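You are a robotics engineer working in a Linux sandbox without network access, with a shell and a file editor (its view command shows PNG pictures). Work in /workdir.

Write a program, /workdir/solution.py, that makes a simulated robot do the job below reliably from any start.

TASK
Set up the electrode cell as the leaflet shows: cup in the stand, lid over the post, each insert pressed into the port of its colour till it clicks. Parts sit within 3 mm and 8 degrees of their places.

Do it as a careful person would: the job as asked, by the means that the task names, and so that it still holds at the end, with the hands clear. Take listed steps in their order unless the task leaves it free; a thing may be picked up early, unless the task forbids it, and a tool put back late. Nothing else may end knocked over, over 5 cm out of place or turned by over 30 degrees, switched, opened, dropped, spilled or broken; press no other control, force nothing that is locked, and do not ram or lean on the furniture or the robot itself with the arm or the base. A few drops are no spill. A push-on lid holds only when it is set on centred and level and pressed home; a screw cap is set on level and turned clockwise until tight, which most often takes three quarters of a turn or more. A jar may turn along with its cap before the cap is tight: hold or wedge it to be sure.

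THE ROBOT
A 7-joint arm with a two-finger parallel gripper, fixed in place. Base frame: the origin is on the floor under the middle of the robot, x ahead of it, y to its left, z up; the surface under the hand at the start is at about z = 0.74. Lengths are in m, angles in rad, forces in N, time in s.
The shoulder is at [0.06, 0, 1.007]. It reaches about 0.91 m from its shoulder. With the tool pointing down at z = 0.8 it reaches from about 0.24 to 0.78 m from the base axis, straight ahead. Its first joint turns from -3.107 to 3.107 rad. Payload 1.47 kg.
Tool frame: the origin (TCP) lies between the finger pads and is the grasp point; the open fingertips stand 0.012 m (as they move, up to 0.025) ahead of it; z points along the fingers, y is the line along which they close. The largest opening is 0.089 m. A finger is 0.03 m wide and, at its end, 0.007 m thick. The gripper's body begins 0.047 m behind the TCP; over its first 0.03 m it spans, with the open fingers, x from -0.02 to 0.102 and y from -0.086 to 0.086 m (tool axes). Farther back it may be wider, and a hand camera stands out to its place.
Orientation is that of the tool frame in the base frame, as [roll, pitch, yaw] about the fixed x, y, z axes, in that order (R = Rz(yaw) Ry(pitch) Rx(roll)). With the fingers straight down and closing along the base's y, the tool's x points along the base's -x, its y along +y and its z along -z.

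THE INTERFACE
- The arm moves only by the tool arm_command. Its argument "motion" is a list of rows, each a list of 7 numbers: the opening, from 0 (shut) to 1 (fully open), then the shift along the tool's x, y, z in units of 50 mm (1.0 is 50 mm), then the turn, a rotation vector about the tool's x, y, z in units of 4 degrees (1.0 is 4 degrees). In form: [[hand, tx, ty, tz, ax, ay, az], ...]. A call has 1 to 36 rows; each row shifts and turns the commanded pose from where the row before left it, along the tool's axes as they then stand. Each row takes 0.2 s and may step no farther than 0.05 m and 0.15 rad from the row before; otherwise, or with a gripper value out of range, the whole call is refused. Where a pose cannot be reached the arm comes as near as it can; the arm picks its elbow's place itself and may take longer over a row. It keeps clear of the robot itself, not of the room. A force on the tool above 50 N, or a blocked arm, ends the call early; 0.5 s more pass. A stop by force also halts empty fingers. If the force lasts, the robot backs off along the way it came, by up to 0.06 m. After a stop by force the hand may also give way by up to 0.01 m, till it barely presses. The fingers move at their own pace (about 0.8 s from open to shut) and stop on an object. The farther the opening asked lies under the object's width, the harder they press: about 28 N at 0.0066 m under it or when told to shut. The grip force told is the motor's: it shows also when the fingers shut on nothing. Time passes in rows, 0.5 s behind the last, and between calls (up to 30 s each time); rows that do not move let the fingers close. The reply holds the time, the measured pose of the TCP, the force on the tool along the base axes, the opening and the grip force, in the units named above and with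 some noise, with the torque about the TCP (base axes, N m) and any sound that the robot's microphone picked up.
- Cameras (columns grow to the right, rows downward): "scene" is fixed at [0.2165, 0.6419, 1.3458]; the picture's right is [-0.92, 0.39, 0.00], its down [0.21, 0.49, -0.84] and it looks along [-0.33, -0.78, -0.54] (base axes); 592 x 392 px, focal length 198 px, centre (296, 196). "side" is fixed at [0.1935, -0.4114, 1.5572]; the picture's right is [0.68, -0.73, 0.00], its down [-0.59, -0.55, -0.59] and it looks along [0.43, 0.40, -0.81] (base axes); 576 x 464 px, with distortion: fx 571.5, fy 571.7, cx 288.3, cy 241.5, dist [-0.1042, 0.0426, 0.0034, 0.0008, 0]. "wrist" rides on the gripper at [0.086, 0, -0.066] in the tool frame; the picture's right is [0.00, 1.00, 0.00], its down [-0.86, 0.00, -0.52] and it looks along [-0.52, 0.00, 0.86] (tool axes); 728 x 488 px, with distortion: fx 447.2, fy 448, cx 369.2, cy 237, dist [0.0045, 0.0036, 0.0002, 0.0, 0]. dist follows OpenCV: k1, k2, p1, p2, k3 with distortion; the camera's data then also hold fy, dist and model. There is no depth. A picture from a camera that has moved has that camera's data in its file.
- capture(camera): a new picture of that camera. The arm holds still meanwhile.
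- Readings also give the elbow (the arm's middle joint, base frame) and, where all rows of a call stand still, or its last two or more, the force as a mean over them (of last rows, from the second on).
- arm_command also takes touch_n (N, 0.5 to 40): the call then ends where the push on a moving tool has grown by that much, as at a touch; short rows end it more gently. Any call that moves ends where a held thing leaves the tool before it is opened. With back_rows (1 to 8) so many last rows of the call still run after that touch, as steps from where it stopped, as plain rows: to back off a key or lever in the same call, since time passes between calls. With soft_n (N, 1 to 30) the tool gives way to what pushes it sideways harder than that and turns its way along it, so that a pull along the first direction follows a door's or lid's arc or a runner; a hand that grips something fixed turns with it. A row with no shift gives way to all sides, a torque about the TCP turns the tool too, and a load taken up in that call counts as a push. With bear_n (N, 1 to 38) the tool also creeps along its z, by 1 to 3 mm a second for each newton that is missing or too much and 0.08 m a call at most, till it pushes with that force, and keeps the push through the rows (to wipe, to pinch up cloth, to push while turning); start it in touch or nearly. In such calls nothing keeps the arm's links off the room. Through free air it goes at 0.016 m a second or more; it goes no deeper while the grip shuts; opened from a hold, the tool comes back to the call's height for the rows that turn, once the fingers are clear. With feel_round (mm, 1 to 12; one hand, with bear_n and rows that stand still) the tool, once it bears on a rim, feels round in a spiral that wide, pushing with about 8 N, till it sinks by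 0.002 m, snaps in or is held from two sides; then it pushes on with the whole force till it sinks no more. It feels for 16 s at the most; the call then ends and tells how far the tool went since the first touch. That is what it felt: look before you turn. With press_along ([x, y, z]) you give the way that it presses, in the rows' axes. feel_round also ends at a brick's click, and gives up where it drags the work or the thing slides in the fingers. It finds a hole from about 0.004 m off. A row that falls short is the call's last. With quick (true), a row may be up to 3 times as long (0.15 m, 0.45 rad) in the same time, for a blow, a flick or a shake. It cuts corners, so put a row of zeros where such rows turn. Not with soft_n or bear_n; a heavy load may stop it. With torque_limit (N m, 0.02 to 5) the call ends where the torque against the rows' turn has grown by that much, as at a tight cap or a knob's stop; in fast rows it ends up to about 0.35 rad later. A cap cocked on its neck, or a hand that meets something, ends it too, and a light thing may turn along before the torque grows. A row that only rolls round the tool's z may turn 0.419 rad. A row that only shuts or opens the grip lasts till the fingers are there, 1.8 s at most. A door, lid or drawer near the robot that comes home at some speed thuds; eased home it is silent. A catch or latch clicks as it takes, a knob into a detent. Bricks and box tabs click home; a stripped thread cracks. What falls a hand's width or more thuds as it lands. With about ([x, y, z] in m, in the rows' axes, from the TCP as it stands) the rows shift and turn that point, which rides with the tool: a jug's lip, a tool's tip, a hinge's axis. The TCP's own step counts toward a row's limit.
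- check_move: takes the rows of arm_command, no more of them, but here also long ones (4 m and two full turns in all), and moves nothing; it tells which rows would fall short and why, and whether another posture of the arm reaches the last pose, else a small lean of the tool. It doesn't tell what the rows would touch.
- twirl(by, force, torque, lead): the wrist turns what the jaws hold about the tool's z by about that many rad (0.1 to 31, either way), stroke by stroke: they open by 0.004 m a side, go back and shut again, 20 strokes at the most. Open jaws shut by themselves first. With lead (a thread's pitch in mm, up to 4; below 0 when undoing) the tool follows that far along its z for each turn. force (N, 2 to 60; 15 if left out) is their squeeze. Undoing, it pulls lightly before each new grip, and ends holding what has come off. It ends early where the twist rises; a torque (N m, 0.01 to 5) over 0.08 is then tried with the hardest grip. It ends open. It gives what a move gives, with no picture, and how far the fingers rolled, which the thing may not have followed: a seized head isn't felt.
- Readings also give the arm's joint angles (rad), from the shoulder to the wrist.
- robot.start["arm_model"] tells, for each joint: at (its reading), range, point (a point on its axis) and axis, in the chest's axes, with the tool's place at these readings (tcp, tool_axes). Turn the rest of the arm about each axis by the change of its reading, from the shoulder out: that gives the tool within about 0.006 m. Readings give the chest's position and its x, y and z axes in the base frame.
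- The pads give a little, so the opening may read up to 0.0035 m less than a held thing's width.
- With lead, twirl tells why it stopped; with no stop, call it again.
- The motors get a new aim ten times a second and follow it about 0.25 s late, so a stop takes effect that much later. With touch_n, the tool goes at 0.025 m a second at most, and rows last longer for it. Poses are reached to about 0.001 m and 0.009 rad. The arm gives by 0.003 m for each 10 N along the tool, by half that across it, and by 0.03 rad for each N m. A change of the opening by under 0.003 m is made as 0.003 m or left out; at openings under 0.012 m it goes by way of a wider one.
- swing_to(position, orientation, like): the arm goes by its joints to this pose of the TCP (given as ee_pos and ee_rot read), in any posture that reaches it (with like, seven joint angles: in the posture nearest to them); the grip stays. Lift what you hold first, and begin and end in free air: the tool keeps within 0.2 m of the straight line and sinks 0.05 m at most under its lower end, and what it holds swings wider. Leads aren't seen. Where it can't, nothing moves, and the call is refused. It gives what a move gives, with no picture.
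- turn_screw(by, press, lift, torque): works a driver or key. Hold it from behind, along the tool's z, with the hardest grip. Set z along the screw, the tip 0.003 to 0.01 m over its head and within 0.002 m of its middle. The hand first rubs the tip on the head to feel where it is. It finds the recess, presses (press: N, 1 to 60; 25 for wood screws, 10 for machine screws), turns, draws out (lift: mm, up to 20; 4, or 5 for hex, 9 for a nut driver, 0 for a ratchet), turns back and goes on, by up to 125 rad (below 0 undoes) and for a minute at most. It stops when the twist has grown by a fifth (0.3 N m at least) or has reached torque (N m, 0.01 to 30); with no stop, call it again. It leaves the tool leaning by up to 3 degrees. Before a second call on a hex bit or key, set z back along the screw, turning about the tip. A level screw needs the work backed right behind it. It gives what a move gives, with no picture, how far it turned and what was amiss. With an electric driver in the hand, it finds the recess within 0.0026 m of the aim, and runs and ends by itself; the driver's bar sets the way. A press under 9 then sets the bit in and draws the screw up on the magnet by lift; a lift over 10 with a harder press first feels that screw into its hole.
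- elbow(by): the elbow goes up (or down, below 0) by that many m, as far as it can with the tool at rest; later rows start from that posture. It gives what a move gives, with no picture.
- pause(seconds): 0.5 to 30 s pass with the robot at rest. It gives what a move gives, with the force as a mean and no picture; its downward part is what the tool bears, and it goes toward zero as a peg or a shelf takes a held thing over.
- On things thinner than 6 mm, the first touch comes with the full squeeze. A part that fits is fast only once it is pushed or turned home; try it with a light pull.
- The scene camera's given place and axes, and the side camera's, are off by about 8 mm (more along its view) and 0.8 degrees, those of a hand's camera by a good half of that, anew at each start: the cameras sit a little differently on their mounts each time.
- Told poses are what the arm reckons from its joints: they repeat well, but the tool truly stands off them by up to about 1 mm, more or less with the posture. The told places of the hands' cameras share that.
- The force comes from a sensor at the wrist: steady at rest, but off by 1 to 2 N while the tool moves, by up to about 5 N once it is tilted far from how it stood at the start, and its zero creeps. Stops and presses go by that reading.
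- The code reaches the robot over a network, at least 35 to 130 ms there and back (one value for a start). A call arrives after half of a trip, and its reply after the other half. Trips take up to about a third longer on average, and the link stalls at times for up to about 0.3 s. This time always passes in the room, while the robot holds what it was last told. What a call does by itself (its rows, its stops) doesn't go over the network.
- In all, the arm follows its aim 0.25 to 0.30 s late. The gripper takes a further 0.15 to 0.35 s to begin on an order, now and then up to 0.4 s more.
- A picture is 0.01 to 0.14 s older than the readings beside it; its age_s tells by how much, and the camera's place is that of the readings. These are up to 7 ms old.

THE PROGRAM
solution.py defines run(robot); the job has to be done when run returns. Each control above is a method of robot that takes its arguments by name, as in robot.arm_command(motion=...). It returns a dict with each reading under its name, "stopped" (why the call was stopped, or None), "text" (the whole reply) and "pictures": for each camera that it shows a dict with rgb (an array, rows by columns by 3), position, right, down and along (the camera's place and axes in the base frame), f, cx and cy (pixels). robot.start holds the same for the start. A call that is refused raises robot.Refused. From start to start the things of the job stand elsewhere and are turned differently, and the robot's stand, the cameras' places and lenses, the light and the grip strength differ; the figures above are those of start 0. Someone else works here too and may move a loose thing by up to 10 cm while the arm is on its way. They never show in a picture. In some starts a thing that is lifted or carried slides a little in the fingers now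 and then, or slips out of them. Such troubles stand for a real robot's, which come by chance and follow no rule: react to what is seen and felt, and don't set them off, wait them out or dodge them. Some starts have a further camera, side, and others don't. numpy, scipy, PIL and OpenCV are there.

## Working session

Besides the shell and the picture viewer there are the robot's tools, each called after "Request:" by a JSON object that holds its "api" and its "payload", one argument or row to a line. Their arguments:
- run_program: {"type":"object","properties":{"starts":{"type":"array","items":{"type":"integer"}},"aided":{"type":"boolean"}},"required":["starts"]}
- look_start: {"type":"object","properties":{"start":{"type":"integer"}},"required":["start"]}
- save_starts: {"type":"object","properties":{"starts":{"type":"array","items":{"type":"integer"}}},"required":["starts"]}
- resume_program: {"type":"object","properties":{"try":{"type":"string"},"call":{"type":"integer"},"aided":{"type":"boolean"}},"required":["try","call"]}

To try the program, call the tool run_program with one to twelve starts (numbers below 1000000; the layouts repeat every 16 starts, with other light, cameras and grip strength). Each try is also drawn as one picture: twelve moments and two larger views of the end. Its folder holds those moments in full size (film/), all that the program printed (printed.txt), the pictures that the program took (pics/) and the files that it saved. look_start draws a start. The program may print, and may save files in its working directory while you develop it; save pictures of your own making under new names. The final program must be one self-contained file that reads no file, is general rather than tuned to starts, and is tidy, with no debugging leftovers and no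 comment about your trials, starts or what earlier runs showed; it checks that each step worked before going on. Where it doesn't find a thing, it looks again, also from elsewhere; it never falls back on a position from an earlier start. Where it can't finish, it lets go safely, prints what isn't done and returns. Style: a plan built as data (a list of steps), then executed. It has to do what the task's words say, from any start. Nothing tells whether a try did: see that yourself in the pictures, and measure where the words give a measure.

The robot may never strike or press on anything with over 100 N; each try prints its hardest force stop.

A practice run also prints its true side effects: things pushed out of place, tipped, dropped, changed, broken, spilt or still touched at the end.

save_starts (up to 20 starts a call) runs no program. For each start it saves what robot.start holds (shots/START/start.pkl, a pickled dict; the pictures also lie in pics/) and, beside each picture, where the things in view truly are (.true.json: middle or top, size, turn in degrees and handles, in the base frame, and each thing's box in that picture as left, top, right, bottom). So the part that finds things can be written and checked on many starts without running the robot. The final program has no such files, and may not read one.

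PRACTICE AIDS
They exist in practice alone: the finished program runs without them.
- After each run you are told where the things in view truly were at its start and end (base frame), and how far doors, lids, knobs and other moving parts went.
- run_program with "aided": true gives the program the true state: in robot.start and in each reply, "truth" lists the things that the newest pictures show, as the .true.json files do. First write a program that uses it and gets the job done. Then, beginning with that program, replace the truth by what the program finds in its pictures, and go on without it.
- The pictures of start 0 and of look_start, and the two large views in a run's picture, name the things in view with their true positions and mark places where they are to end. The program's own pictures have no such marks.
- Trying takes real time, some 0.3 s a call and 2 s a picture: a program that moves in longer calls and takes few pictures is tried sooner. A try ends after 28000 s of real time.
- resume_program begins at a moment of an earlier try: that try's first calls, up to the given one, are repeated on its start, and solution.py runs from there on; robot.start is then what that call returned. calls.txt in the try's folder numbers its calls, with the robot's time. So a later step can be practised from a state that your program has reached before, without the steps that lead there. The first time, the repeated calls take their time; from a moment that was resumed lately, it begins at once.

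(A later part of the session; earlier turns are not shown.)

```bash
cd /workdir; cat src/2_vision.py
```

```text
# ---------------------------------------------------------------- pictures

class Mount:
    """Where the wrist camera sits in the tool frame: first as told, then as calibrated."""

    def __init__(self, picture, tool):
        left, _, right = np.linalg.svd(np.column_stack([picture[k] for k in ("right", "down", "along")]))
        self.seat = inverse(tool) @ pose(picture["position"], left @ right)


class View:
    """One wrist picture with its camera model and a mask of the pixels that nothing hides."""

    def __init__(self, picture, mount, tool, opening):
        rgb = picture["rgb"].astype(np.float32)
        grey = np.median(rgb[: rgb.shape[0] * 2 // 3: 4, ::4].reshape(-1, 3), axis=0)
        self.image = cv2.GaussianBlur(rgb * (grey.mean() / np.maximum(grey, 1)).astype(np.float32), (0, 0), 0.7)
        self.focal = np.array([picture["f"], picture.get("fy", picture["f"])])
        self.centre = np.array([picture["cx"], picture["cy"]]) - 0.5
        self.lens = np.array(picture.get("dist", np.zeros(5)), float)
        self.mount, self.tool, self.brightness = mount, tool, grey.mean()
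        self.clear = np.zeros(rgb.shape[:2], np.uint8)
        self.clear[3:-3, 3:-3] = 1
        for ranges in finger_boxes(opening):
            self.hide(carry(tool, box(*ranges)))

    @property
    def camera(self):
        return self.tool @ self.mount.seat

    def project(self, points, camera=None):
        q = carry(inverse(self.camera if camera is None else camera), points)
        depth = np.maximum(q[..., 2], 0.01)
        x, y = np.clip(q[..., 0] / depth, -3, 3), np.clip(q[..., 1] / depth, -3, 3)
        k1, k2, p1, p2, k3 = self.lens
        r2 = x * x + y * y
        gain = 1 + r2 * (k1 + r2 * (k2 + r2 * k3))
        bent = np.stack([x * gain + 2 * p1 * x * y + p2 * (r2 + 2 * x * x),
                         y * gain + 2 * p2 * x * y + p1 * (r2 + 2 * y * y)], -1)
        return bent * self.focal + self.centre

    def on_plane(self, pixels, z):
        """Where the rays of these pixels meet the level plane at height z."""
        flat = (np.asarray(pixels, float).reshape(-1, 1, 2) - self.centre) / self.focal
        flat = cv2.undistortPoints(flat, np.eye(3), self.lens).reshape(-1, 2)
        rays = np.column_stack([flat, np.ones(len(flat))]) @ self.camera[:3, :3].T
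        eye = self.camera[:3, 3]
        return eye + rays * ((z - eye[2]) / np.minimum(rays[:, 2:], -0.05))

    def scale_at(self, point):
        """Pixels per metre at this point."""
        return self.focal[0] / max(carry(inverse(self.camera), point)[2], 0.01)

    def hide(self, points):
        """Marks the outline of this convex body as hiding what lies behind it."""
        hull = cv2.convexHull(np.round(self.project(points)).astype(np.int32))
        cv2.fillConvexPoly(self.clear, hull, 0)
        cv2.polylines(self.clear, [hull], True, 0, 3)

    def behind(self, bodies):
        """The same picture without what these convex bodies hide."""
        view = copy.copy(self)
        view.clear = self.clear.copy()
        for points in bodies:
            view.hide(points)
        return view

    def sees(self, pixels):
        height, width = self.clear.shape
        return self.clear[np.clip(np.round(pixels[..., 1]), 0, height - 1).astype(int),
                          np.clip(np.round(pixels[..., 0]), 0, width - 1).astype(int)] > 0

    def sample(self, pixels):
        return cv2.remap(self.image, pixels.astype(np.float32), None, cv2.INTER_CUBIC,
                         borderMode=cv2.BORDER_REPLICATE)

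    def plan(self, z, cell):
        """The picture's brightness redrawn from straight above at height z, with each cell's place."""
        height, width = self.clear.shape
        corners = self.on_plane(box((0, width), (0, height), (0,))[:, :2], z)
        eye = self.camera[:3, 3]
        low, high = np.maximum(corners.min(0), eye - 0.55), np.minimum(corners.max(0), eye + 0.55)
        xs, ys = np.meshgrid(np.arange(low[0], high[0], cell), np.arange(low[1], high[1], cell))
        places = np.dstack([xs, ys, np.full_like(xs, z)])
        pixels = self.project(places)
        return self.sample(pixels).mean(2), self.sees(pixels), places

    def blobs(self, colour):
        """The pixels of each patch of an insert's colour."""
        hue, saturation, value = cv2.split(cv2.cvtColor(self.image, cv2.COLOR_RGB2HSV))
        if colour == "black":
            around = cv2.morphologyEx(value, cv2.MORPH_CLOSE, np.ones((45, 45), np.uint8))
            mask = (value < np.maximum(0.55 * self.brightness, 0.38 * around)) & (saturation * value < 25)
        else:
            off = np.abs((hue - INSERTS[colour].hue + 180) % 360 - 180)
            spread = {"yellow": 14, "red": 20, "blue": 14, "green": 35}[colour]
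            mask = (off < spread) & (saturation > (0.33 if colour == "yellow" else 0.2)) & (saturation * value > 18)
        count, labels, stats, _ = cv2.connectedComponentsWithStats((mask & (self.clear > 0)).astype(np.uint8))
        return [np.argwhere(labels[top:top + rows, left:left + columns] == i)[:, ::-1] + (left, top)
                for i, (left, top, columns, rows, area) in enumerate(stats) if i and area >= 25]


# ---------------------------------------------------------------- outlines
# An outline gives, for an eye in the part's frame, rows of: a point on a visible edge, the
# direction across the edge, the direction along it, and how the colour changes across it.

BRIGHTER, DARKER, EITHER = np.ones(3), -np.ones(3), np.zeros(3)


def edge(points, across, along, change):
    return np.hstack(np.broadcast_arrays(points, across, along, change))


def circle(centre, radius, change, count=36, arc=(0, 360)):
    out = spoke(np.radians(arc[0] + (np.arange(count) + 0.5) / count * (arc[1] - arc[0])))
    return edge(centre + radius * out, out, np.cross(UP, out), change)


def segment(start, end, across, change, count):
    points = np.linspace(start, end, count)
    return edge(points, across, unit(points[-1] - points[0]), change)


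def facing(rows, eye):
    """How squarely each edge's wall faces the eye, from -1 to 1."""
    return (unit(eye - rows[:, :3]) * rows[:, 3:6]).sum(1)


def flanks(centre, radius, low, high, eye, change, count):
    """The two side edges of a cylinder along z."""
    toward = (eye - centre)[:2]
    half = np.arccos(min(radius / (np.linalg.norm(toward) + 1e-9), 1.0))
    outs = spoke(np.arctan2(toward[1], toward[0]) + np.array([half, -half]))
    rows = np.vstack([segment(centre + radius * out + low * UP, centre + radius * out + high * UP, out, change, count)
                      for out in outs])
    return rows if np.linalg.norm(toward) > 3 * radius else rows[:0]


def crossing(rows, eye, z):
    """How far from the z axis the line of sight of each edge point passes height z."""
    rays = rows[:, :3] - eye
    return np.linalg.norm((eye + rays * ((z - eye[2]) / rays[:, 2:3]))[:, :2], axis=1)


def lid_outline(eye, filled=()):
    slant = np.degrees(np.arcsin((LID_RADIUS - TAB_RADIUS) / POST_OFFSET))
    rows = [circle(0 * UP, LID_RADIUS, DARKER, 60, (180 - slant, 360 + slant)),
            circle(POST_OFFSET * Y, TAB_RADIUS, DARKER, 18, (slant, 180 - slant))]
    for out in spoke(np.radians([slant, 180 - slant])):
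        rows.append(segment(LID_RADIUS * out, POST_OFFSET * Y + TAB_RADIUS * out, out, DARKER, 14))
    for colour, part in INSERTS.items():
        rows.append(circle(port(colour)[:3, 3], PORT_RADIUS, BRIGHTER))
        if colour not in filled:
            rows.append(circle(port(colour)[:3, 3], part.port_bore, DARKER, 12))
    return np.vstack(rows)


def cup_outline(eye):
    return np.vstack([circle(0 * UP, CUP_RADIUS, DARKER, 72), circle(0 * UP, CUP_BORE, BRIGHTER, 72)])


def stand_outline(eye, empty=True):
    top, foot = circle(RING_HEIGHT * UP, RING_OUTER, BRIGHTER, 60), circle(0 * UP, RING_OUTER, BRIGHTER, 60)
    rows = [top[facing(top, eye) < 0], foot[facing(foot, eye) > 0.05],
            flanks(POST_OFFSET * Y, POST_RADIUS, 0.03, POST_HEIGHT - 0.005, eye, EITHER, 12)]
    for out in spoke(np.arange(4) * np.pi / 2):
        middle, half = PLATE_SHIFT * Y + PLATE_HALF * out - 0.001 * UP, 0.05 * np.cross(UP, out)
        rows.append(segment(middle - half, middle + half, out, DARKER, 30))
    if empty:
        lip = circle((RING_HEIGHT - 0.002) * UP, RING_INNER, DARKER, 60)
        floor = circle(0 * UP, RING_INNER, DARKER, 60)
        rows += [lip[crossing(lip, eye, 0) < RING_INNER - 0.002],
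                 floor[crossing(floor, eye, RING_HEIGHT) < RING_INNER - 0.002]]
    return np.vstack(rows)


def paler(colour):
    """The change of colour on leaving an insert's head."""
    if INSERTS[colour].hue is None:
        return BRIGHTER
    rgb = cv2.cvtColor(np.float32([[[INSERTS[colour].hue, 1, 1]]]), cv2.COLOR_HSV2RGB)[0, 0]
    return rgb.mean() - rgb


def head_outline(colour, eye, flank_points=20):
    head, change = INSERTS[colour].head - 0.0005, paler(colour)
    foot, top = circle(0 * UP, HEAD_RADIUS, change), circle(head * UP, HEAD_RADIUS, change)
    sign = np.sign(eye[2] - head / 2)
    return np.vstack([flanks(0 * UP, HEAD_RADIUS, 0.001, head - 0.001, eye, change, flank_points),
                      foot[sign * facing(foot, eye) > 0.03], top[sign * facing(top, eye) < -0.03]])


def insert_outline(colour, eye):
    part = INSERTS[colour]
    tip = circle((0.001 - part.stem) * UP, part.stem_radius, EITHER, 36)
    stem = flanks(0 * UP, part.stem_radius, 0.002 - part.stem, -0.008, eye, EITHER, 7)
    return np.vstack([head_outline(colour, eye, 7), stem, tip[facing(tip, eye) > 0.1]])


# ---------------------------------------------------------------- fitting outlines to edges

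def find_edges(view, outline, frame, reach):
    """Looks across each visible edge point, reach pixels each way, for the picture's own edge."""
    rows = outline(carry(inverse(frame), view.camera[:3, 3]))
    pixels = view.project(carry(frame, rows[:, :3]))
    visible = view.sees(pixels)
    rows, pixels = rows[visible], pixels[visible]
    if not len(rows):
        return np.zeros((0, 3)), np.zeros((0, 2)), np.zeros((0, 2)), np.zeros(0, bool)
    along = view.project(carry(frame, rows[:, :3] + 1e-4 * rows[:, 6:9])) - pixels
    across = view.project(carry(frame, rows[:, :3] + 1e-4 * rows[:, 3:6])) - pixels
    normal = unit(along[:, ::-1] * (1, -1))
    normal *= np.where((normal * across).sum(1, keepdims=True) < 0, -1, 1)
    steps = np.arange(-reach - 1, reach + 1.01, 0.5)
    profile = view.sample(pixels[:, None] + steps[:, None] * normal[:, None])
    slope, steps = profile[:, 2:] - profile[:, :-2], steps[1:-1]
    strength = np.linalg.norm(slope, axis=2) * ((slope * rows[:, None, 9:]).sum(2) >= 0)
    before, here, after = strength[:, :-2], strength[:, 1:-1], strength[:, 2:]
    peaks = np.where((here >= before) & (here >= after), here, 0)
    best = np.argmax(np.sqrt(peaks) * np.exp(-0.5 * (steps[1:-1] / (1.3 * reach)) ** 2), axis=1)
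    before, here, after, peak = (a[np.arange(len(rows)), best] for a in (before, here, after, peaks))
    offset = steps[1:-1][best] + 0.25 * np.clip((before - after) / np.minimum(before - 2 * here + after, -1e-6), -1, 1)
    return rows[:, :3], pixels + offset[:, None] * normal, normal, peak > 7


def robust_solve(misfit, start, spread, noise, rounds=4):
    """Gauss-Newton with Cauchy weights and a Gaussian prior about zero."""
    value = start.copy()
    for _ in range(rounds):
        errors = misfit(value)
        slopes = np.column_stack([(misfit(value + 1e-5 * step) - errors) / 1e-5 for step in np.eye(len(value))])
        weighted = slopes.T / (1 + (errors / noise) ** 2) / noise ** 2
        value -= np.linalg.solve(weighted @ slopes + np.diag(spread ** -2.0), weighted @ errors + value / spread ** 2)
    return value


FREE = np.array([0.02, 0.02, 0.02, 0.5, 0.5, 0.5])
UPRIGHT = np.array([0.02, 0.02, 0.002, 1e-4, 1e-4, 0.5])
ROUND = np.array([0.02, 0.02, 0.01, 0.3, 0.3, 1e-4])
STANDING = np.array([0.01, 0.01, 0.0005, 0.003, 0.003, 1e-4])
HELD = np.array([0.0004, 0.0007, 0.0004, 0.005, 0.005, 1e-4])
SLID = np.array([0.002, 0.0007, 0.002, 0.005, 0.04, 1e-4])
MOUNT_SPREAD = np.array([0.008, 0.008, 0.008, 0.015, 0.015, 0.015])
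Sighting = namedtuple("Sighting", "frame support count")


def fit(views, outline, guess, spread, reaches=(6, 3, 2), mount=None):
    """Fits a part's pose to its edges; support is the share of its outline that lies on edges.

    spread tells how far the pose may stray from the guess, along and about the guess's own
    axes. With a mount given, the camera's place on the hand is fitted too.
    """
    spread = np.concatenate([spread, MOUNT_SPREAD]) if mount else np.asarray(spread, float)
    value, told = np.zeros(len(spread)), views[0].mount.seat

    def unpack(v):
        return guess @ nudged(np.eye(4), v[:6]), told @ nudged(np.eye(4), v[6:]) if mount else told

    def misfit(v):
        frame, seat = unpack(v)
        return np.concatenate([((view.project(carry(frame, points), view.tool @ seat) - pixels) * normal).sum(1)[ok]
                               for view, (points, pixels, normal, ok) in zip(views, edges)])

    for reach in reaches:
        edges = [find_edges(view, outline, unpack(value)[0], reach) for view in views]
        value = robust_solve(misfit, value, spread, max(0.4, reach / 4))
        if mount:
            mount.seat = unpack(value)[1]
    count = sum(len(ok) for *_, ok in edges)
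    return Sighting(unpack(value)[0], float((np.abs(misfit(value)) < 0.9).sum() / max(count, 1)), count)


# ---------------------------------------------------------------- finding the parts

def best_of(sightings, support, count):
    good = [s for s in sightings if s.support >= support and s.count >= count]
    return max(good, key=lambda s: s.support * np.sqrt(s.count), default=None)


def peaks_of(score, places, number, apart):
    """The places of the highest scores, at least apart cells from each other."""
    score, out = score.copy(), []
    for _ in range(number):
        _, _, _, (column, row) = cv2.minMaxLoc(score)
        out.append(places[row, column])
        cv2.circle(score, (column, row), apart, float(score.min()), -1)
    return out


def find_lid(view, z):
    """Finds the lid, top face about at height z, by the pattern of its coloured rings."""
    rings = []
    for colour in COLOURS:
        for pixels in view.blobs(colour):
            places = view.on_plane(pixels, z)
            middle = (places.min(0) + places.max(0)) / 2
            if 0.5 < np.linalg.norm(places - middle, axis=1).max() / PORT_RADIUS < 1.8:
                rings.append((colour, middle))
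    sightings = []
    for (first, a), (second, b) in itertools.combinations(rings, 2):
        side = port(second)[:3, 3] - port(first)[:3, 3]
        if first == second or not 0.65 < np.linalg.norm(b - a) / np.linalg.norm(side) < 1.45:
            continue
        if any(np.linalg.norm(s.frame[:3, 3] - a) < 0.03 and s.support > 0.7 for s in sightings):
            continue
        rotation = turn_onto(unit(side), unit(b - a))
        guess = pose((a + b) / 2 - rotation @ (port(first)[:3, 3] + side / 2), rotation)
        matched = [(port(c)[:3, 3], p) for c, p in rings if np.linalg.norm((guess @ port(c))[:3, 3] - p) < 0.009]
        if len(matched) < 3:
            continue
        points, pixels = np.array([m[0] for m in matched]), view.project(np.array([m[1] for m in matched]))
        change = robust_solve(lambda v: (view.project(carry(nudged(guess, v), points)) - pixels).ravel(),
                              np.zeros(6), np.array([0.02, 0.02, 0.01, 0.2, 0.2, 0.5]), 1.0, 8)
        sightings.append(fit([view], lid_outline, nudged(guess, change), FREE, (5, 4, 3, 2)))
    return best_of([s for s in sightings if tilt(s.frame) < 0.6 and abs(s.frame[2, 3] - z) < 0.04], 0.6, 150)


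def find_cup(view, z):
    """Finds the cup, rim about at height z, by its rim: a thin bright ring."""
    cell = 0.001
    grey, seen, places = view.plan(z, cell)
    ridge = cv2.morphologyEx(grey, cv2.MORPH_TOPHAT, cv2.getStructuringElement(cv2.MORPH_ELLIPSE, (7, 7)))
    ridge = np.minimum(ridge, 25) * seen
    rim, scores = (CUP_RADIUS + CUP_BORE) / 2 / cell * spoke(np.linspace(0, 2 * np.pi, 200)), []
    for stretch, way in [(0, X), *itertools.product((-0.14, 0.14), spoke(np.arange(4) * np.pi / 4))]:
        points = np.round(rim + stretch * np.outer(rim @ way, way) + 40).astype(int)
        ring = np.zeros((81, 81), np.float32)
        ring[points[:, 1], points[:, 0]] = 1
        kernel = (cv2.GaussianBlur(ring, (0, 0), 0.8) - cv2.GaussianBlur(ring, (0, 0), 5)) / ring.sum()
        scores.append(cv2.filter2D(ridge, -1, kernel))
    sightings = []
    for place in peaks_of(np.max(scores, axis=0), places, 3, 20):
        for slope in [0 * X, *(0.2 * spoke(np.arange(4) * np.pi / 2))]:
            sightings.append(fit([view], cup_outline, pose(place, turn(slope)), ROUND, (6, 4, 3, 2)))
            if sightings[-1].support > 0.85:
                break
    return best_of([s for s in sightings if tilt(s.frame) < 0.6 and abs(s.frame[2, 3] - z) < 0.03], 0.7, 90)


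def find_stand(view, floor, outline):
    """Finds the stand by its dark ring, then its turn by the plate and the post."""
    cell = 0.002
    grey, seen, places = view.plan(floor + RING_HEIGHT * 0.8, cell)
    grey = np.where(seen, grey, np.median(grey[seen]))
    radius = np.hypot(*np.mgrid[-28:29, -28:29]) * cell
    ring, around = (radius > RING_INNER) & (radius < RING_OUTER), (radius > 0.041) & (radius < 0.052)
    score = cv2.filter2D(grey, -1, (around / around.sum() - ring / ring.sum()).astype(np.float32))
    sightings = []
    for place in peaks_of(score, places, 3, 20):
        trials = [fit([view], outline, pose((*place[:2], floor), turn(angle * UP)), UPRIGHT, (8, 5))
                  for angle in np.arange(6) * np.pi / 12]
        square = max(trials, key=lambda s: s.support).frame
        trials = [fit([view], outline, square @ spun(angle), UPRIGHT, (9, 5, 3, 2)) for angle in np.arange(4) * np.pi / 2]
        sightings.append(max(trials, key=lambda s: s.support))
    return best_of(sightings, 0.74, 140)


def find_standing(view, z, colour):
    """Finds an insert that stands upright with the foot of its head at height z."""
    sightings = []
    for pixels in view.blobs(colour):
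        middle = view.on_plane(pixels.mean(0), z + INSERTS[colour].head / 2)[0]
        area = len(pixels) / view.scale_at(middle) ** 2
        if HEAD_RADIUS ** 2 < area < 3 * HEAD_RADIUS * (INSERTS[colour].head + 0.02):
            sightings.append(fit([view], partial(head_outline, colour), pose((*middle[:2], z)), STANDING, (8, 5, 3, 2)))
    return best_of(sightings, 0.65, 50)


def calibrate(views, lids):
    """Fits the camera's place on the hand so that all these views show one and the same lid."""
    mount, marks = views[0].mount, np.array([port(colour)[:3, 3] for colour in INSERTS] + [POST_OFFSET * Y])
    pixels = [view.project(carry(lid, marks)) for view, lid in zip(views, lids)]

    def misfit(v):
        points, seat = carry(nudged(lids[-1], v[:6]), marks), mount.seat @ nudged(np.eye(4), v[6:])
        return np.concatenate([(view.project(points, view.tool @ seat) - seen).ravel()
                               for view, seen in zip(views, pixels)])

    value = np.zeros(12)
    for noise in (20, 5, 1):
        value = robust_solve(misfit, value, np.concatenate([FREE, MOUNT_SPREAD]), noise)
    mount.seat = mount.seat @ nudged(np.eye(4), value[6:])
    return fit(views, lid_outline, nudged(lids[-1], value[:6]), FREE, (3, 2), mount)
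```

```bash
cd /workdir; cat src/3_arm.py; cat src/9_dev.py
```

```text
# ---------------------------------------------------------------- the arm

FULL_OPENING = 0.0888
UPPER_ARM, FOREARM, FOREARM_SKEW = 0.2977, 0.3512, 0.2225
WRIST_BACK, WRIST_ASIDE = 0.247, 0.076


def hand_axes(yaw, lean=0.0):
    """Fingers down, the camera's side toward yaw, the fingertips leaning that way by lean."""
    return turn(yaw * UP) @ turn(-lean * Y) @ np.diag([1.0, -1.0, -1.0])


def hand_boxes(opening):
    """The whole hand as boxes in the tool frame: fingers, their links, the body and the camera."""
    inner, back = opening / 2, fingertip(opening) - 0.05
    links = [((-0.02, 0.02), span, (-0.05, back)) for span in ((-inner - 0.042, -inner), (inner, inner + 0.042))]
    body, camera = ((-0.04, 0.04), (-0.086, 0.086), (-0.2, -0.047)), ((0, 0.104), (-0.045, 0.045), (-0.2, -0.047))
    return np.array(finger_boxes(opening) + links + [body, camera])


def clearance(tool, boxes, points):
    """The least distance from the hand to any of these points."""
    if not len(points):
        return 1.0
    local = carry(inverse(tool), points)[:, None]
    outside = np.maximum(boxes[:, :, 0] - local, local - boxes[:, :, 1])
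    return float((np.linalg.norm(np.maximum(outside, 0), axis=2) + np.minimum(outside.max(2), 0)).min())


def lowest(tool, boxes):
    """The height of the hand's lowest corner."""
    return float(tool[2, 3] + (boxes * tool[2, :3, None]).min(2).sum(1).min())


class Arm:
    """Moves the tool to poses in the base frame and keeps the latest readings."""

    def __init__(self, robot):
        self.robot, self.reading = robot, robot.start
        self.shoulder = np.add(robot.start["chest position"], robot.start["arm_model"]["point"][0])
        self.aim, self.hand, self.clicks = self.tool, 1.0, 0
        self.mount = Mount(robot.start["pictures"]["wrist"], self.tool)

    @property
    def tool(self):
        return pose(self.reading["ee_pos"], Rotation.from_euler("xyz", self.reading["ee_rot"]).as_matrix())

    @property
    def opening(self):
        return self.reading["grip_width"]

    @property
    def force(self):
        return np.array(self.reading.get("mean force", self.reading["force"]), float)

    def look(self):
        return View(self.robot.capture(camera="wrist")["pictures"]["wrist"], self.mount, self.tool, self.opening)

    def bearing(self, point):
        return float(np.arctan2(*(point - self.shoulder)[1::-1]))

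    def posture(self, tool):
        """With the elbow up: how much farther the arm could stretch, and the last joint's angle."""
        along = tool[:3, 2]
        flange = tool[:3, 3] - WRIST_BACK * along - self.shoulder
        forearm = flange
        for _ in range(2):
            aside = unit(forearm - (forearm @ along) * along)
            wrist = flange - WRIST_ASIDE * aside
            span = np.linalg.norm(wrist)
            cosine = (span ** 2 + FOREARM ** 2 - UPPER_ARM ** 2) / (2 * span * FOREARM)
            dip = np.arccos(np.clip(cosine, -1, 1)) - FOREARM_SKEW
            forearm = turn(dip * unit(np.cross(UP, wrist))) @ wrist
        return UPPER_ARM + FOREARM - span, np.arctan2(np.cross(aside, tool[:3, 0]) @ along, aside @ tool[:3, 0])

    def strain(self, tool):
        """0 for an easy pose, rising toward the limits of stretch and roll, 1 or more beyond them."""
        spare, roll = self.posture(tool)
        return max((0.03 - spare) / 0.024, (abs(roll) - 2.3) / 0.5, 0.0)

    def within_reach(self, tool, pivot):
        """The pose, tipped toward the robot about the pivot as far as the arm's reach asks."""
        axis = spoke(self.bearing(pivot) - np.pi / 2)
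        options = [turned_about(tool, pivot, tip * axis) for tip in np.arange(0, 0.7, 0.04)]
        return next((option for option in options if self.posture(option)[0] > 0.015), options[-1])

    def viewpoint(self, point, yaw, lean, range_):
        """The tool pose that shows the point in mid-picture; yaw is counted from straight outward."""
        axes = hand_axes(self.bearing(point) + yaw, lean)
        focus = carry(self.mount.seat, np.array([0, -0.08, 1]) * range_)
        return self.within_reach(pose(point - axes @ focus, axes), point)

    def rows_to(self, target, step):
        """Rows along the straight line, turning the way round that the last joint allows."""
        start = self.aim
        roll_now = self.reading["joint angles"][6]
        roll_then = np.clip(self.posture(target)[1] + wrap(roll_now - self.posture(start)[1]) / 2, -np.pi, np.pi)
        wanted = roll_then - roll_now + self.bearing(start[:3, 3]) - self.bearing(target[:3, 3])
        swing = turn_vector(turn_onto(start[:3, 2], target[:3, 2]))
        roll = wanted + wrap(heading(inverse(pose(rotation=turn(swing)) @ start) @ target) - wanted)
        shift = target[:3, 3] - start[:3, 3]
        count = max(1, int(np.ceil(max(np.linalg.norm(shift) / step, np.hypot(roll, np.linalg.norm(swing)) / 0.13))))
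        axes = [turn(swing * i / count) @ start[:3, :3] @ turn(roll * UP * i / count) for i in range(count + 1)]
        return [[self.hand, *(shift @ a / count / 0.05), *(turn_vector(a.T @ b) / np.radians(4))]
                for a, b in zip(axes, axes[1:])]

    def still(self, count):
        return [[self.hand, 0, 0, 0, 0, 0, 0]] * count

    def send(self, rows, **options):
        """Runs the rows; tells why they were stopped, if they were."""
        for first in range(0, len(rows), 36):
            motion = [[float(v) for v in row] for row in rows[first:first + 36]]
            try:
                self.reading = self.robot.arm_command(motion=motion, **options)
            except self.robot.Refused as refusal:
                raise Trouble(f"a move was refused: {refusal}") from refusal
            self.clicks += any(sound in str(self.reading.get("heard")) for sound in ("snap", "click"))
            if self.reading["stopped"] or "out of reach" in self.reading["text"]:
                self.aim = self.tool
                return self.reading["stopped"] or "out of reach"
        return None

    def move(self, target, step=0.04, **options):
        """Moves in a straight line; tells why it did not arrive, if it did not."""
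        stop = self.send(self.rows_to(target, step) + self.still(2), **options)
        if stop is None:
            self.aim = target
        return stop

    def go(self, target, step=0.04):
        """Moves through free air and corrects what is left; it is trouble not to arrive."""
        for _ in range(3):
            stop = self.move(target, step) if self.aim is not target else None
            if stop and "reach" not in stop:
                raise Trouble(f"the hand was stopped on its way: {stop}")
            if distance(self.tool, target) < 0.0015 and angle_between(self.tool, target) < 0.012:
                self.aim = halfway(target, self.tool)
                return
            self.aim = self.tool
        if distance(self.tool, target) > 0.004 or angle_between(self.tool, target) > 0.03:
            raise Trouble("the hand did not get to its place")

    def feel_to(self, target, force, step=0.004):
        """Moves slowly; tells whether it met something on the way."""
        start = self.aim
        stop = self.move(target, step, touch_n=force)
        if stop and "as was asked" not in stop:
            raise Trouble(f"the hand was stopped on its way: {stop}")
        if stop and angle_between(start, target) < 0.002:
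            way = unit(target[:3, 3] - start[:3, 3])
            self.aim = shifted(start, way * ((self.tool[:3, 3] - start[:3, 3]) @ way))
        return stop is not None

    def press(self, rest, force, depth):
        """Pushes straight down in small steps, without side load, till a click, that force or that depth."""
        start, clicks = self.tool, self.clicks
        for _ in range(40):
            load, drift = self.force - rest, self.tool[:3, 3] - start[:3, 3]
            if self.clicks > clicks or load[2] > force or -drift[2] > depth:
                return
            aside = (0.0002 * load - 0.4 * drift) * (1, 1, 0)
            if self.move(shifted(self.aim, aside - 0.001 * UP)):
                return

    def grip(self, opening):
        self.hand = float(np.clip(opening / FULL_OPENING, 0, 1))
        self.send(self.still(3))


# ---- dev only
import pickle as _pickle
_LOG = []
_N = [0]
_OUT = []
def _fmt(a):
    if isinstance(a, Sighting):
        f = a.frame
        return f"[{f[0,3]*1000:.1f} {f[1,3]*1000:.1f} {f[2,3]*1000:.1f}] h{np.degrees(heading(f)):.1f} z[{f[0,2]:.3f} {f[1,2]:.3f}] s{a.support:.2f}/{a.count}"
    if isinstance(a, np.ndarray) and a.shape == (4, 4): return _fmt(Sighting(a, 0, 0))[:-8]
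    if isinstance(a, (np.ndarray, tuple)): return "(" + " ".join(f"{x:.2f}" if abs(x) > .05 else f"{x:.3f}" for x in a) + ")"
    if isinstance(a, float): return f"{a:.3f}"
    return str(a)
def note(*a): _OUT.append(f"#{_N[0]} " + " ".join(_fmt(x) for x in a))
_print = print
def print(*a):
    _OUT.append(f"#{_N[0]} >>> " + " ".join(map(str, a)))
    if not str(a[0]).startswith("done"): _print(f"#{_N[0]}", *a)
_KNOWN = ('stopped', 'text', 't', 'ee_pos', 'ee_rot', 'force', 'torque', 'grip_width', 'finger_force', 'joint angles', 'elbow', "joints allow a turn about the tool's z of", 'chest position', 'chest axes', 'truth', 'pictures', 'stops so far', 'mean force', 'taken')
class _Spy:
    def __init__(s, robot): s._r = robot; s.start = robot.start; s.Refused = robot.Refused; s.last = robot.start; s.mount = None
    def __getattr__(s, name):
        f = getattr(s._r, name)
        def call(**kw):
            r = f(**kw); _N[0] += 1
            _LOG.append((name, kw, {k: v for k, v in r.items() if k != 'pictures'}))
            if name == 'capture':
                d = dict(r["pictures"][kw['camera']]); d.update(ee_pos=s.last['ee_pos'], ee_rot=s.last['ee_rot'], grip_width=s.last['grip_width'], seat=_JOB[0].arm.mount.seat, truth=r.get('truth'),
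                    job={k: copy.deepcopy(v) for k, v in vars(_JOB[0]).items() if k != 'arm' and isinstance(v, (dict, list, set, str, np.ndarray, type(None)))})
                d['rgb'] = cv2.imencode('.png', d['rgb'])[1]
                _pickle.dump(d, open(f"v{_N[0]:03d}.pkl", "wb"))
            elif 'ee_pos' in r:
                s.last = r
                extra = {k: str(v)[:70] for k, v in r.items() if k not in _KNOWN}
                _OUT.append(f"  .{_N[0]} t{r['t']} {name[:5]} {len(kw.get('motion', []))} {[f'{k}={v}' for k, v in kw.items() if k != 'motion'] or ''} p{r['ee_pos']} F{r.get('mean force', r['force'])} w{r['grip_width']} g{r['finger_force']} j7 {r['joint angles'][6]} {extra or ''}")
            return r
        return call
_JOB = []
_init = Job.__init__
def _init2(self, robot): _JOB.append(self); _init(self, robot)
Job.__init__ = _init2
_run = run
def run(robot):
    try: _run(_Spy(robot))
    finally:
        _pickle.dump(_LOG, open("log.pkl", "wb")); open("notes.txt", "w").write("\n".join(_OUT) + "\n")
```

```bash
cd /workdir; cat src/4_job.py
```

```text
# ---------------------------------------------------------------- how each part is handled
# body: convex sets of points; rest_z: the height of its origin where it is kept; width: as
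# the jaws read it; opening: the jaws round it; top, floor: the fingers take it between these
# heights, as deep as one of depths; twists: the ways the jaws may face, None for any; lift:
# what draws it clear; hovers: the heights over its seat from which the aim is checked.

Part = namedtuple("Part", "body rest_z width opening top floor depths twists lift hovers",
                  defaults=[None] * 8)
ALL_ROUND = np.arange(24) * np.pi / 12
LEANS = (0, 0.15, 0.3, 0.45, 0.6, -0.15, -0.3)


def plate_points():
    side = np.linspace(-PLATE_HALF, PLATE_HALF, 12)
    return box(side, side + PLATE_SHIFT, (0,))


def insert_part(insert):
    body = [rod(HEAD_RADIUS, 0, insert.head), rod(0.002, insert.head, insert.head + insert.pin),
            rod(insert.stem_radius, -insert.stem, 0)]
    return Part(body, BENCH_Z + RACK_HEIGHT, 0.013, 0.021, insert.head, 0.002, (0.020, 0.016, 0.012, 0.009),
                None, insert.stem + 0.015, (insert.stem + 0.008,))


PARTS = {
    "stand": Part([plate_points(), rod(RING_OUTER, 0, RING_HEIGHT), rod(POST_RADIUS, 0, POST_HEIGHT, POST_OFFSET * Y)],
                  BENCH_Z + PLATE_HEIGHT),
    "cup": Part([rod(CUP_RADIUS, -CUP_HEIGHT, 0)], BENCH_Z + BOARD_HEIGHT + CUP_HEIGHT,
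                0.055, 0.072, 0, -0.045, (0.024,), None, 0.04, (0.11, 0.033)),
    "lid": Part([np.vstack([rod(LID_RADIUS, -LID_HEIGHT, 0), rod(TAB_RADIUS, -LID_FLANGE, 0, POST_OFFSET * Y)])],
                BENCH_Z + BOARD_HEIGHT + LID_HEIGHT, 0.058, 0.072, 0, -0.016, (0.012, 0.010, 0.008),
                [side + off for side in (np.pi / 2, -np.pi / 2) for off in (0, 0.2, -0.2, 0.38, -0.38)], 0.04, (0.035,)),
    **{colour: insert_part(insert) for colour, insert in INSERTS.items()},
}


def grips_of(part):
    """Each way to hold a part, as the tool's pose in the part's frame, with a cost."""
    fingers, grips = np.array(finger_boxes(part.width)), []
    for twist, lean, depth in itertools.product(part.twists or (0,), LEANS, part.depths):
        axes = hand_axes(twist, lean)
        behind = fingertip(part.width) - depth / 2 * np.cos(lean)
        grip = pose((part.top - depth / 2) * UP - behind * axes[:, 2], axes)
        if lowest(grip, fingers) >= part.floor:
            askew = abs(np.cos(twist)) if part.twists else 0
            grips.append((grip, 2 * abs(lean) + askew + 0.35 * (part.depths[0] / depth - 1) ** 2))
    return grips


PRESS_OPENING, PRESS_FORCE = 0.006, 44


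def presses_of(insert):
    """Each way to set the fingertips on an insert's head, astride its pin; leaning, they use a corner."""
    presses = []
    for lean in (0, 0.15, 0.3, 0.45):
        axes = hand_axes(0, lean)
        touch = np.array([-0.013 * (lean > 0), 0, fingertip(PRESS_OPENING)])
        presses.append((pose(insert.head * UP - axes @ touch, axes), 3 * lean))
    return presses


def hides(points, target, eye):
    """Whether any of these points, well above the target, lies by the line of sight to it."""
    offsets = points[points[:, 2] > target[2] + 0.012] - target
    return bool((np.linalg.norm(np.cross(offsets, unit(eye - target)), axis=1) < 0.007).any())


def penalty(share):
    """The cost of using up this share of a margin."""
    return max(share, 0) ** 2 + 20 * max(share - 1, 0)


# ---------------------------------------------------------------- the job

# Places on the bench to look at when a part is missing: x, y and the camera's yaw.
LOOKOUTS = [(0.62, 0.33, 0), (0.66, 0.07, 0), (0.65, -0.19, 0), (0.70, -0.32, 0.9), (0.72, 0.0, 1.2), (0.68, 0.3, -1.2),
            (0.52, 0.48, -0.9), (0.45, 0.2, 0.5), (0.45, -0.12, -0.5), (0.48, -0.42, 0)]
# Views of the lid for calibration: yaw, lean, range and how far beside the lid the camera aims.
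CALIBRATION_VIEWS = [(0, 0.3, 0.3, 0.13), (1.2, 0.5, 0.23, 0), (2.2, -0.2, 0.24, 0), (0, 0.7, 0.23, 0),
                     (0, 0.05, 0.22, 0), (-2.2, -0.2, 0.24, 0), (-1.2, 0.5, 0.23, 0), (0, 0.3, 0.3, -0.13)]
ABOVE_ALL = BENCH_Z + 0.2
# Where a part is tried when it does not go in, in the tool's axes; the camera judges x least well.
SECOND_TRIES = [0 * X, 0 * X, 0.002 * X, -0.002 * X, 0.0015 * Y, -0.0015 * Y, 0.004 * X, -0.004 * X]


class Job:
    """What is known of the parts, and the actions on them."""

    def __init__(self, robot):
        self.arm = Arm(robot)
        self.where, self.seated, self.clicked, self.blocked = {}, [], [], []
        self.held = self.grasp = self.hold = self.source = None

    # ---- seeing

    def body(self, name):
        frame = self.arm.tool @ self.hold if name == self.held else self.where[name]
        return [carry(frame, points) for points in PARTS[name].body]

    def outline(self, name):
        if name == "stand":
            return partial(stand_outline, empty="cup" not in self.seated)
        if name == "lid":
            return partial(lid_outline, filled=self.seated)
        return cup_outline if name == "cup" else partial(head_outline, name)

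    def unhidden(self, name, view):
        """The view without the pixels in which a held or seated part stands before this one."""
        covers = self.seated[self.seated.index(name) + 1:] if name in self.seated else self.seated * (name == "stand")
        bodies = [points for cover in covers if cover != "cup" for points in self.body(cover)[:2]]
        return view.behind(bodies + (self.body(self.held) if self.held not in (None, "cup") else []))

    def track(self, name, view):
        """Fits a part near where it was last seen."""
        if name not in self.where:
            return None
        spread = {"stand": UPRIGHT, "cup": ROUND, "lid": FREE}.get(name, STANDING)
        sightings = [fit([view], self.outline(name), self.where[name], spread, reaches)
                     for reaches in ((3, 2, 2), (9, 5, 3, 2))]
        note("track", name, *sightings)
        return best_of(sightings, 0.55, {"stand": 60, "lid": 100}.get(name, 35))

    def search(self, name, view):
        """Looks for a part anywhere in the picture."""
        finder = {"stand": partial(find_stand, outline=self.outline("stand")), "cup": find_cup,
                  "lid": find_lid}.get(name) or partial(find_standing, colour=name)
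        heights = [PARTS[name].rest_z]
        if name in self.where and abs(self.where[name][2, 3] - heights[0]) > 0.02:
            heights.append(self.where[name][2, 3])
        return best_of(filter(None, [finder(view, z) for z in heights]), 0, 0)

    def sight(self, name, view):
        """Looks for a part in one picture and notes where it is; tells whether it was there."""
        seen = self.track(name, self.unhidden(name, view))
        if name in self.seated:
            if not seen and self.sight("stand", view):
                seen = self.track(name, self.unhidden(name, view))
        elif not seen or seen.support < 0.8:
            seen = best_of(filter(None, [seen, self.search(name, self.unhidden(name, view))]), 0.65, 0)
            note("search", name, seen)
        if not seen:
            return False
        for rider in self.seated[self.seated.index(name) + 1:] if name in self.seated else self.seated * (name == "stand"):
            if name != "cup" and (name not in INSERTS):
                self.where[rider] = seen.frame @ inverse(self.where[name]) @ self.where[rider]
        self.where[name] = seen.frame
        return True

    def look_at(self, point, yaw):
        tool = self.arm.viewpoint(point, yaw, 0.45, 0.42)
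        self.travel(self.raised(tool, ABOVE_ALL))
        return self.arm.look()

    def locate(self, name, view=None):
        """Finds a part: from here, else round its last place, else over the whole bench. Gives the view."""
        last = [(*self.where[name][:2, 3], yaw) for yaw in (0, 1.4, -1.4)] if name in self.where else []
        if view and self.sight(name, view):
            return view
        for x, y, yaw in last + LOOKOUTS:
            view = self.look_at(np.array([x, y, BENCH_Z]), yaw)
            if self.sight(name, view):
                return view
        raise Trouble(f"the {name} was not found")

    def measure_hold(self, view):
        """Sees how the held part sits in the fingers now: as it was grasped, slid down, or else swung too."""
        name, tool = self.held, self.arm.tool
        if name in INSERTS:
            ahead = [other for other in self.seated[2:] if (self.where[other] - tool @ self.hold)[:3, 3] @ tool[:3, 0] > 0]
            view = view.behind([self.body(other)[0] for other in ahead])
        outline = partial(insert_outline, name) if name in INSERTS else self.outline(name)
        firm, loose = {"cup": (ROUND, ROUND), "lid": (FREE, FREE)}.get(name, (HELD, SLID))
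        grasped = tool @ self.grasp
        seen = fit([view], outline, grasped, firm, (4, 2, 2))
        slid = [shifted(grasped, -fall * UP) for fall in np.arange(-0.006, 0.018, 0.0015)]
        swung = [turned_about(guess, carry(tool, 0.015 * UP), pitch * tool[:3, 1])
                 for guess in slid[4::3] for pitch in np.arange(-0.5, 0.51, 0.05)]
        for guesses, spread, reaches in ((slid, firm, (3, 2, 2)), (swung, loose, (7, 4, 2))):
            if seen.support < 0.8:
                other = max((fit([view], outline, guess, spread, reaches) for guess in guesses), key=lambda s: s.support)
                note("slid?", seen, other)
                if other.support > max(seen.support + 0.12, 0.6):
                    seen, self.grasp = other, inverse(tool) @ other.frame
        change = inverse(tool @ self.hold) @ seen.frame
        note("hold", name, "moved", 1000 * change[:3, 3], np.degrees(turn_vector(change[:3, :3])), seen._replace(frame=inverse(tool) @ seen.frame))
        if seen.support > 0.45:
            self.hold = inverse(tool) @ seen.frame

    def still_holding(self):
        if self.held and self.arm.opening < PARTS[self.held].width - 0.005:
            self.where[self.held] = pose((*self.arm.tool[:2, 3], PARTS[self.held].rest_z))
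            self.held = None
        return self.held is not None

    # ---- moving

    def obstacles(self, without=None):
        points = [points for name in self.where if name not in (without, self.held) for points in self.body(name)]
        return np.vstack(points + [np.zeros((0, 3))])

    def bottom(self, tool):
        """The lowest point of the hand and what it holds, at this pose."""
        points = [box(*ranges) for ranges in hand_boxes(self.arm.opening)]
        if self.held:
            points += [carry(self.hold, part) for part in PARTS[self.held].body]
        points = carry(tool, np.vstack(points))
        return points[np.argmin(points[:, 2])]

    def raised(self, tool, z):
        """The pose lifted till nothing hangs below z, and tipped if the reach asks it."""
        for _ in range(2):
            rise = z - self.bottom(tool)[2]
            if rise < 0.001:
                break
            tool = shifted(tool, rise * UP)
            tool = self.arm.within_reach(tool, self.bottom(tool))
        return tool

    def travel(self, target):
        """Goes up, over whatever is near the way, and feels its way down to the target."""
        arm, start = self.arm, self.arm.aim
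        way, points = (target - start)[:2, 3], self.obstacles()
        if np.linalg.norm(way) > 0.01 or angle_between(start, target) > 0.1:
            offsets = points[:, :2] - start[:2, 3]
            apart = np.linalg.norm(offsets - np.outer(np.clip(offsets @ way / (way @ way + 1e-9), 0, 1), way), axis=1)
            tops = points[:, 2] + np.where(apart < 0.09, 0.018, np.where(apart < 0.14, -0.02, -1))
            height = max(tops.max(initial=0), BENCH_Z + 0.06)
            over = self.raised(start, height)
            if over is not start:
                arm.go(over)
            arm.go(self.raised(target, height))
        above = arm.aim
        if above[2, 3] - target[2, 3] > 0.004 and arm.feel_to(target, 8, 0.005):
            arm.go(above)
            raise Trouble("something is in the hand's way")
        arm.go(target)

    def easiest(self, tools, opening, lift, without, watched=None):
        """Of these tool poses the one best in reach, clear of everything and with a free view, and its cost."""
        boxes, points = hand_boxes(opening), self.obstacles(without)
        points = points[np.linalg.norm(points[:, :2] - tools[0][:2, 3], axis=1) < 0.16]

        def cost(tool):
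            strain = max(self.arm.strain(tool), self.arm.strain(shifted(tool, lift * UP)))
            gap = min(clearance(tool, boxes, points), lowest(tool, boxes) - BENCH_Z)
            tried = sum(distance(tool, other) < 0.04 and angle_between(tool, other) < 0.7 for other in self.blocked)
            hidden = watched is not None and hides(points, watched, (tool @ self.arm.mount.seat)[:3, 3] + lift * UP)
            return (penalty(strain) + penalty((0.006 - gap) / 0.0045) + 0.3 * penalty(1 - gap / 0.025) + 3 * tried
                    + 0.8 * hidden + 0.05 * angle_between(tool, self.arm.aim))

        return min(((tool, cost(tool)) for tool in tools), key=lambda option: option[1])

    def seat(self, name):
        """The pose in which a part belongs."""
        if name in INSERTS:
            return self.where["lid"] @ port(name)
        stand = self.where["stand"]
        if name == "cup":
            return pose(carry(stand, CUP_HEIGHT * UP))
        place = np.array([*self.where["cup"][:2, 3], stand[2, 3] + CUP_HEIGHT + LID_FLANGE])
        post = carry(stand, POST_OFFSET * Y) - place
        return shifted(spun(np.arctan2(-post[0], post[1])), place)

    def facings(self, name, frame, grip):
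        return [frame @ spun(spin) @ grip for spin in ((0,) if PARTS[name].twists else ALL_ROUND)]

    def plan_pick(self, name):
        """The grip that suits both where the part is and where it has to go."""
        part, options = PARTS[name], []
        for grip, cost in sorted(grips_of(part), key=lambda option: option[1]):
            if options and cost > min(total for _, total in options):
                break
            tool, here = self.easiest(self.facings(name, self.where[name], grip), part.opening, max(part.lift, 0.05), name)
            options.append((tool, cost + here + self.best_placing(name, grip)[1]))
        tool, total = min(options, key=lambda option: option[1])
        note("plan pick", name, inverse(self.where[name]) @ tool, total, self.arm.posture(tool))
        return tool

    def best_placing(self, name, grip):
        part, seat = PARTS[name], self.seat(name)
        watched = seat[:3, 3] if name in INSERTS else None
        return self.easiest(self.facings(name, seat, grip), part.opening, part.hovers[-1], name, watched)

    def plan_place(self, name):
        return self.best_placing(name, inverse(self.hold))[0]

    def plan_press(self, colour):
        options = [(*self.easiest(self.facings(colour, self.seat(colour), press), PRESS_OPENING, 0.035, colour), cost)
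                   for press, cost in presses_of(INSERTS[colour])]
        return min(options, key=lambda option: option[1] + option[2])[0]

    def approach(self, names, plan, back):
        """Brings the hand to back() short of the pose that plan() gives, till a last look confirms that pose."""
        goal = plan()
        for _ in range(6):
            self.travel(shifted(goal, back()))
            view = self.arm.look()
            if self.held:
                self.measure_hold(view)
            view = self.locate(names[0], view)
            for name in names[1:]:
                self.sight(name, view)
            goal = plan()
            hover = shifted(goal, back())
            note("approach", names, 1000 * (hover - self.arm.tool)[:3, 3], np.degrees(angle_between(hover, self.arm.tool)))
            if distance(hover, self.arm.tool) < 0.003 and angle_between(hover, self.arm.tool) < 0.03:
                self.arm.move(hover)
                return goal
        raise Trouble(f"the {names[0]} is seen in ever other places")

    # ---- handling

    def pick(self, name):
        arm, part = self.arm, PARTS[name]
        if name not in self.where:
            self.locate(name)
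        arm.grip(part.opening)
        goal = self.approach([name], partial(self.plan_pick, name), lambda: 0.05 * self.where[name][:3, 2])
        hover = shifted(goal, 0.05 * self.where[name][:3, 2])
        if arm.feel_to(goal, 4):
            self.blocked.append(goal)
            arm.go(hover)
            raise Trouble(f"the hand met something on its way to the {name}")
        arm.grip(0)
        if abs(arm.opening - part.width) > 0.004:
            arm.grip(part.opening)
            arm.go(hover)
            raise Trouble(f"the fingers did not close on the {name}")
        hold = inverse(arm.tool) @ self.where[name]
        if not part.twists:
            along = unit(hold[:3, 2] * (1, 0, 1))
            hold[:3, :3] = np.column_stack([np.cross(Y, along), Y, along])
        hold[1, 3] = 0
        self.held, self.grasp, self.hold, self.source = name, hold, hold, arm.aim
        arm.go(shifted(arm.aim, part.lift * UP), 0.01)
        self.measure_hold(arm.look())

    def lower(self, goal):
        """Lowers the held part toward its seat; tells whether it came to rest there."""
        arm, rest, clicks = self.arm, self.arm.force, self.arm.clicks
        for _ in range(4):
            met = arm.feel_to(shifted(arm.aim, (goal[2, 3] - 0.005 - arm.aim[2, 3]) * UP), 3.5, 0.003)
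            before = arm.tool
            note("lower", 1000 * (arm.tool - goal)[:3, 3], met)
            if met:
                arm.press(rest, 8, 0.003)
            note("lower", 1000 * (arm.tool - goal)[:3, 3], arm.force - rest)
            if not met or arm.clicks > clicks or before[2, 3] - arm.tool[2, 3] < 0.002:
                break
        return met and arm.tool[2, 3] - goal[2, 3] < (0.008 if self.held in INSERTS else 0.004)

    def let_go(self):
        """Takes the load off the held part, opens and rises clear of it."""
        arm, name = self.arm, self.held
        arm.move(shifted(arm.aim, (arm.tool[2, 3] - arm.aim[2, 3]) * UP))
        self.where[name], self.held = self.seat(name) if name in INSERTS else arm.tool @ self.hold, None
        arm.grip(PARTS[name].opening)
        arm.go(shifted(arm.aim, 0.05 * UP), 0.01)

    def place(self, name):
        arm, bases = self.arm, {"cup": ["stand"], "lid": ["stand", "cup"]}.get(name, ["lid"])
        for miss in SECOND_TRIES:
            for height in PARTS[name].hovers[-1 if miss.any() else 0:]:
                goal = self.approach(bases, partial(self.plan_place, name), lambda: height * UP)
            goal = shifted(goal, goal[:3, :3] @ miss * (1, 1, 0))
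            hover, clicks = shifted(goal, height * UP), arm.clicks
            if miss.any():
                arm.move(hover)
            if self.lower(goal):
                self.seated.append(name)
                self.clicked += [name] * (arm.clicks > clicks)
                return self.let_go()
            arm.go(hover, 0.01)
        raise Trouble(f"the {name} does not go into its place")

    def in_place(self, name):
        """Looks whether the cup or the lid sits as it should."""
        seen = self.sight(name, self.locate("stand", self.arm.look()))
        off = inverse(self.seat(name)) @ self.where[name]
        note("in place", name, seen, 1000 * off[:3, 3], np.degrees(turn_vector(off[:3, :3])))
        return seen and np.linalg.norm(off[:3, 3]) < 0.003 and tilt(off) < 0.06 and (name == "cup" or abs(heading(off)) < 0.1)

    # ---- the steps

    def get_bearings(self):
        """Finds all parts and, on the lid, how the camera sits on the hand."""
        arm = self.arm
        arm.reading = arm.robot.elbow(by=0.2)
        arm.aim = arm.tool
        views = [self.look_at(np.array([x, y, BENCH_Z]), yaw) for x, y, yaw in LOOKOUTS[:3]]
        self.take_stock(views)
        if "lid" not in self.where:
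            self.locate("lid")
        shots, lids, told = [], [], arm.mount.seat
        for yaw, lean, range_, beside in CALIBRATION_VIEWS:
            point = self.where["lid"][:3, 3]
            self.travel(arm.viewpoint(point + beside * spoke(arm.bearing(point) + np.pi / 2), yaw, lean, range_))
            view = arm.look()
            if self.sight("lid", view):
                shots.append(view)
                lids.append(self.where["lid"])
        seen = calibrate(shots, lids) if len(shots) >= 6 else None
        note("mount", inverse(told) @ arm.mount.seat, seen)
        if not seen or seen.support < 0.6:
            arm.mount.seat = told
            raise Trouble("the views of the lid do not agree")
        self.take_stock(views)
        self.where["lid"] = seen.frame
        for name in PARTS:
            if name not in self.where:
                self.locate(name)

    def take_stock(self, views):
        for name in PARTS:
            seen = best_of(filter(None, [self.search(name, view) for view in views]), 0, 0)
            note("stock", name, seen)
            if seen:
                self.where[name] = seen.frame

    def put(self, name):
        """Puts a part in its place."""
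        if name not in self.seated:
            if self.held != name:
                self.pick(name)
            self.place(name)
        if name not in INSERTS and not self.in_place(name):
            self.seated.remove(name)
            raise Trouble(f"the {name} does not sit as it should")

    def press_home(self, colour):
        """Presses a seated insert with the fingertips till it clicks."""
        arm = self.arm
        self.put(colour)
        if colour in self.clicked:
            return
        arm.grip(PRESS_OPENING)
        goal = self.approach(["lid"], partial(self.plan_press, colour), lambda: 0.035 * UP)
        hover, rest, clicks = shifted(goal, 0.035 * UP), arm.force, arm.clicks
        met = arm.feel_to(shifted(goal, -0.005 * UP), 3.5, 0.003)
        note("press", colour, 1000 * (arm.tool - goal)[:3, 3], met)
        if met and arm.tool[2, 3] - goal[2, 3] < 0.008:
            arm.press(rest, PRESS_FORCE, 0.01)
        note("press", colour, 1000 * (arm.tool - goal)[:3, 3], arm.force - rest, arm.clicks - clicks)
        arm.go(hover, 0.01)
        if not met:
            self.seated.remove(colour)
        if arm.clicks == clicks:
            raise Trouble(f"the {colour} insert did not click")
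        self.clicked.append(colour)

    def withdraw(self):
        self.arm.grip(FULL_OPENING)
        self.look_at(self.where["stand"][:3, 3], 0)


Step = namedtuple("Step", "goal action arguments")
PLAN = [
    Step("parts found and camera calibrated", Job.get_bearings, ()),
    Step("cup in the stand", Job.put, ("cup",)),
    Step("lid over the post", Job.put, ("lid",)),
    *[step for colour in INSERTS for step in (Step(f"{colour} insert in its port", Job.put, (colour,)),
                                              Step(f"{colour} insert clicked home", Job.press_home, (colour,)))],
    Step("hand clear", Job.withdraw, ()),
]


def run(robot):
    job = Job(robot)
    for number, step in enumerate(PLAN):
        for _ in range(3):
            try:
                step.action(job, *step.arguments)
                print(f"done: {step.goal}")
                break
            except Trouble as trouble:
                print(f"{step.goal}: {trouble}")
                job.still_holding()
        else:
            print("not done: " + "; ".join(left.goal for left in PLAN[number:]))
            return
```

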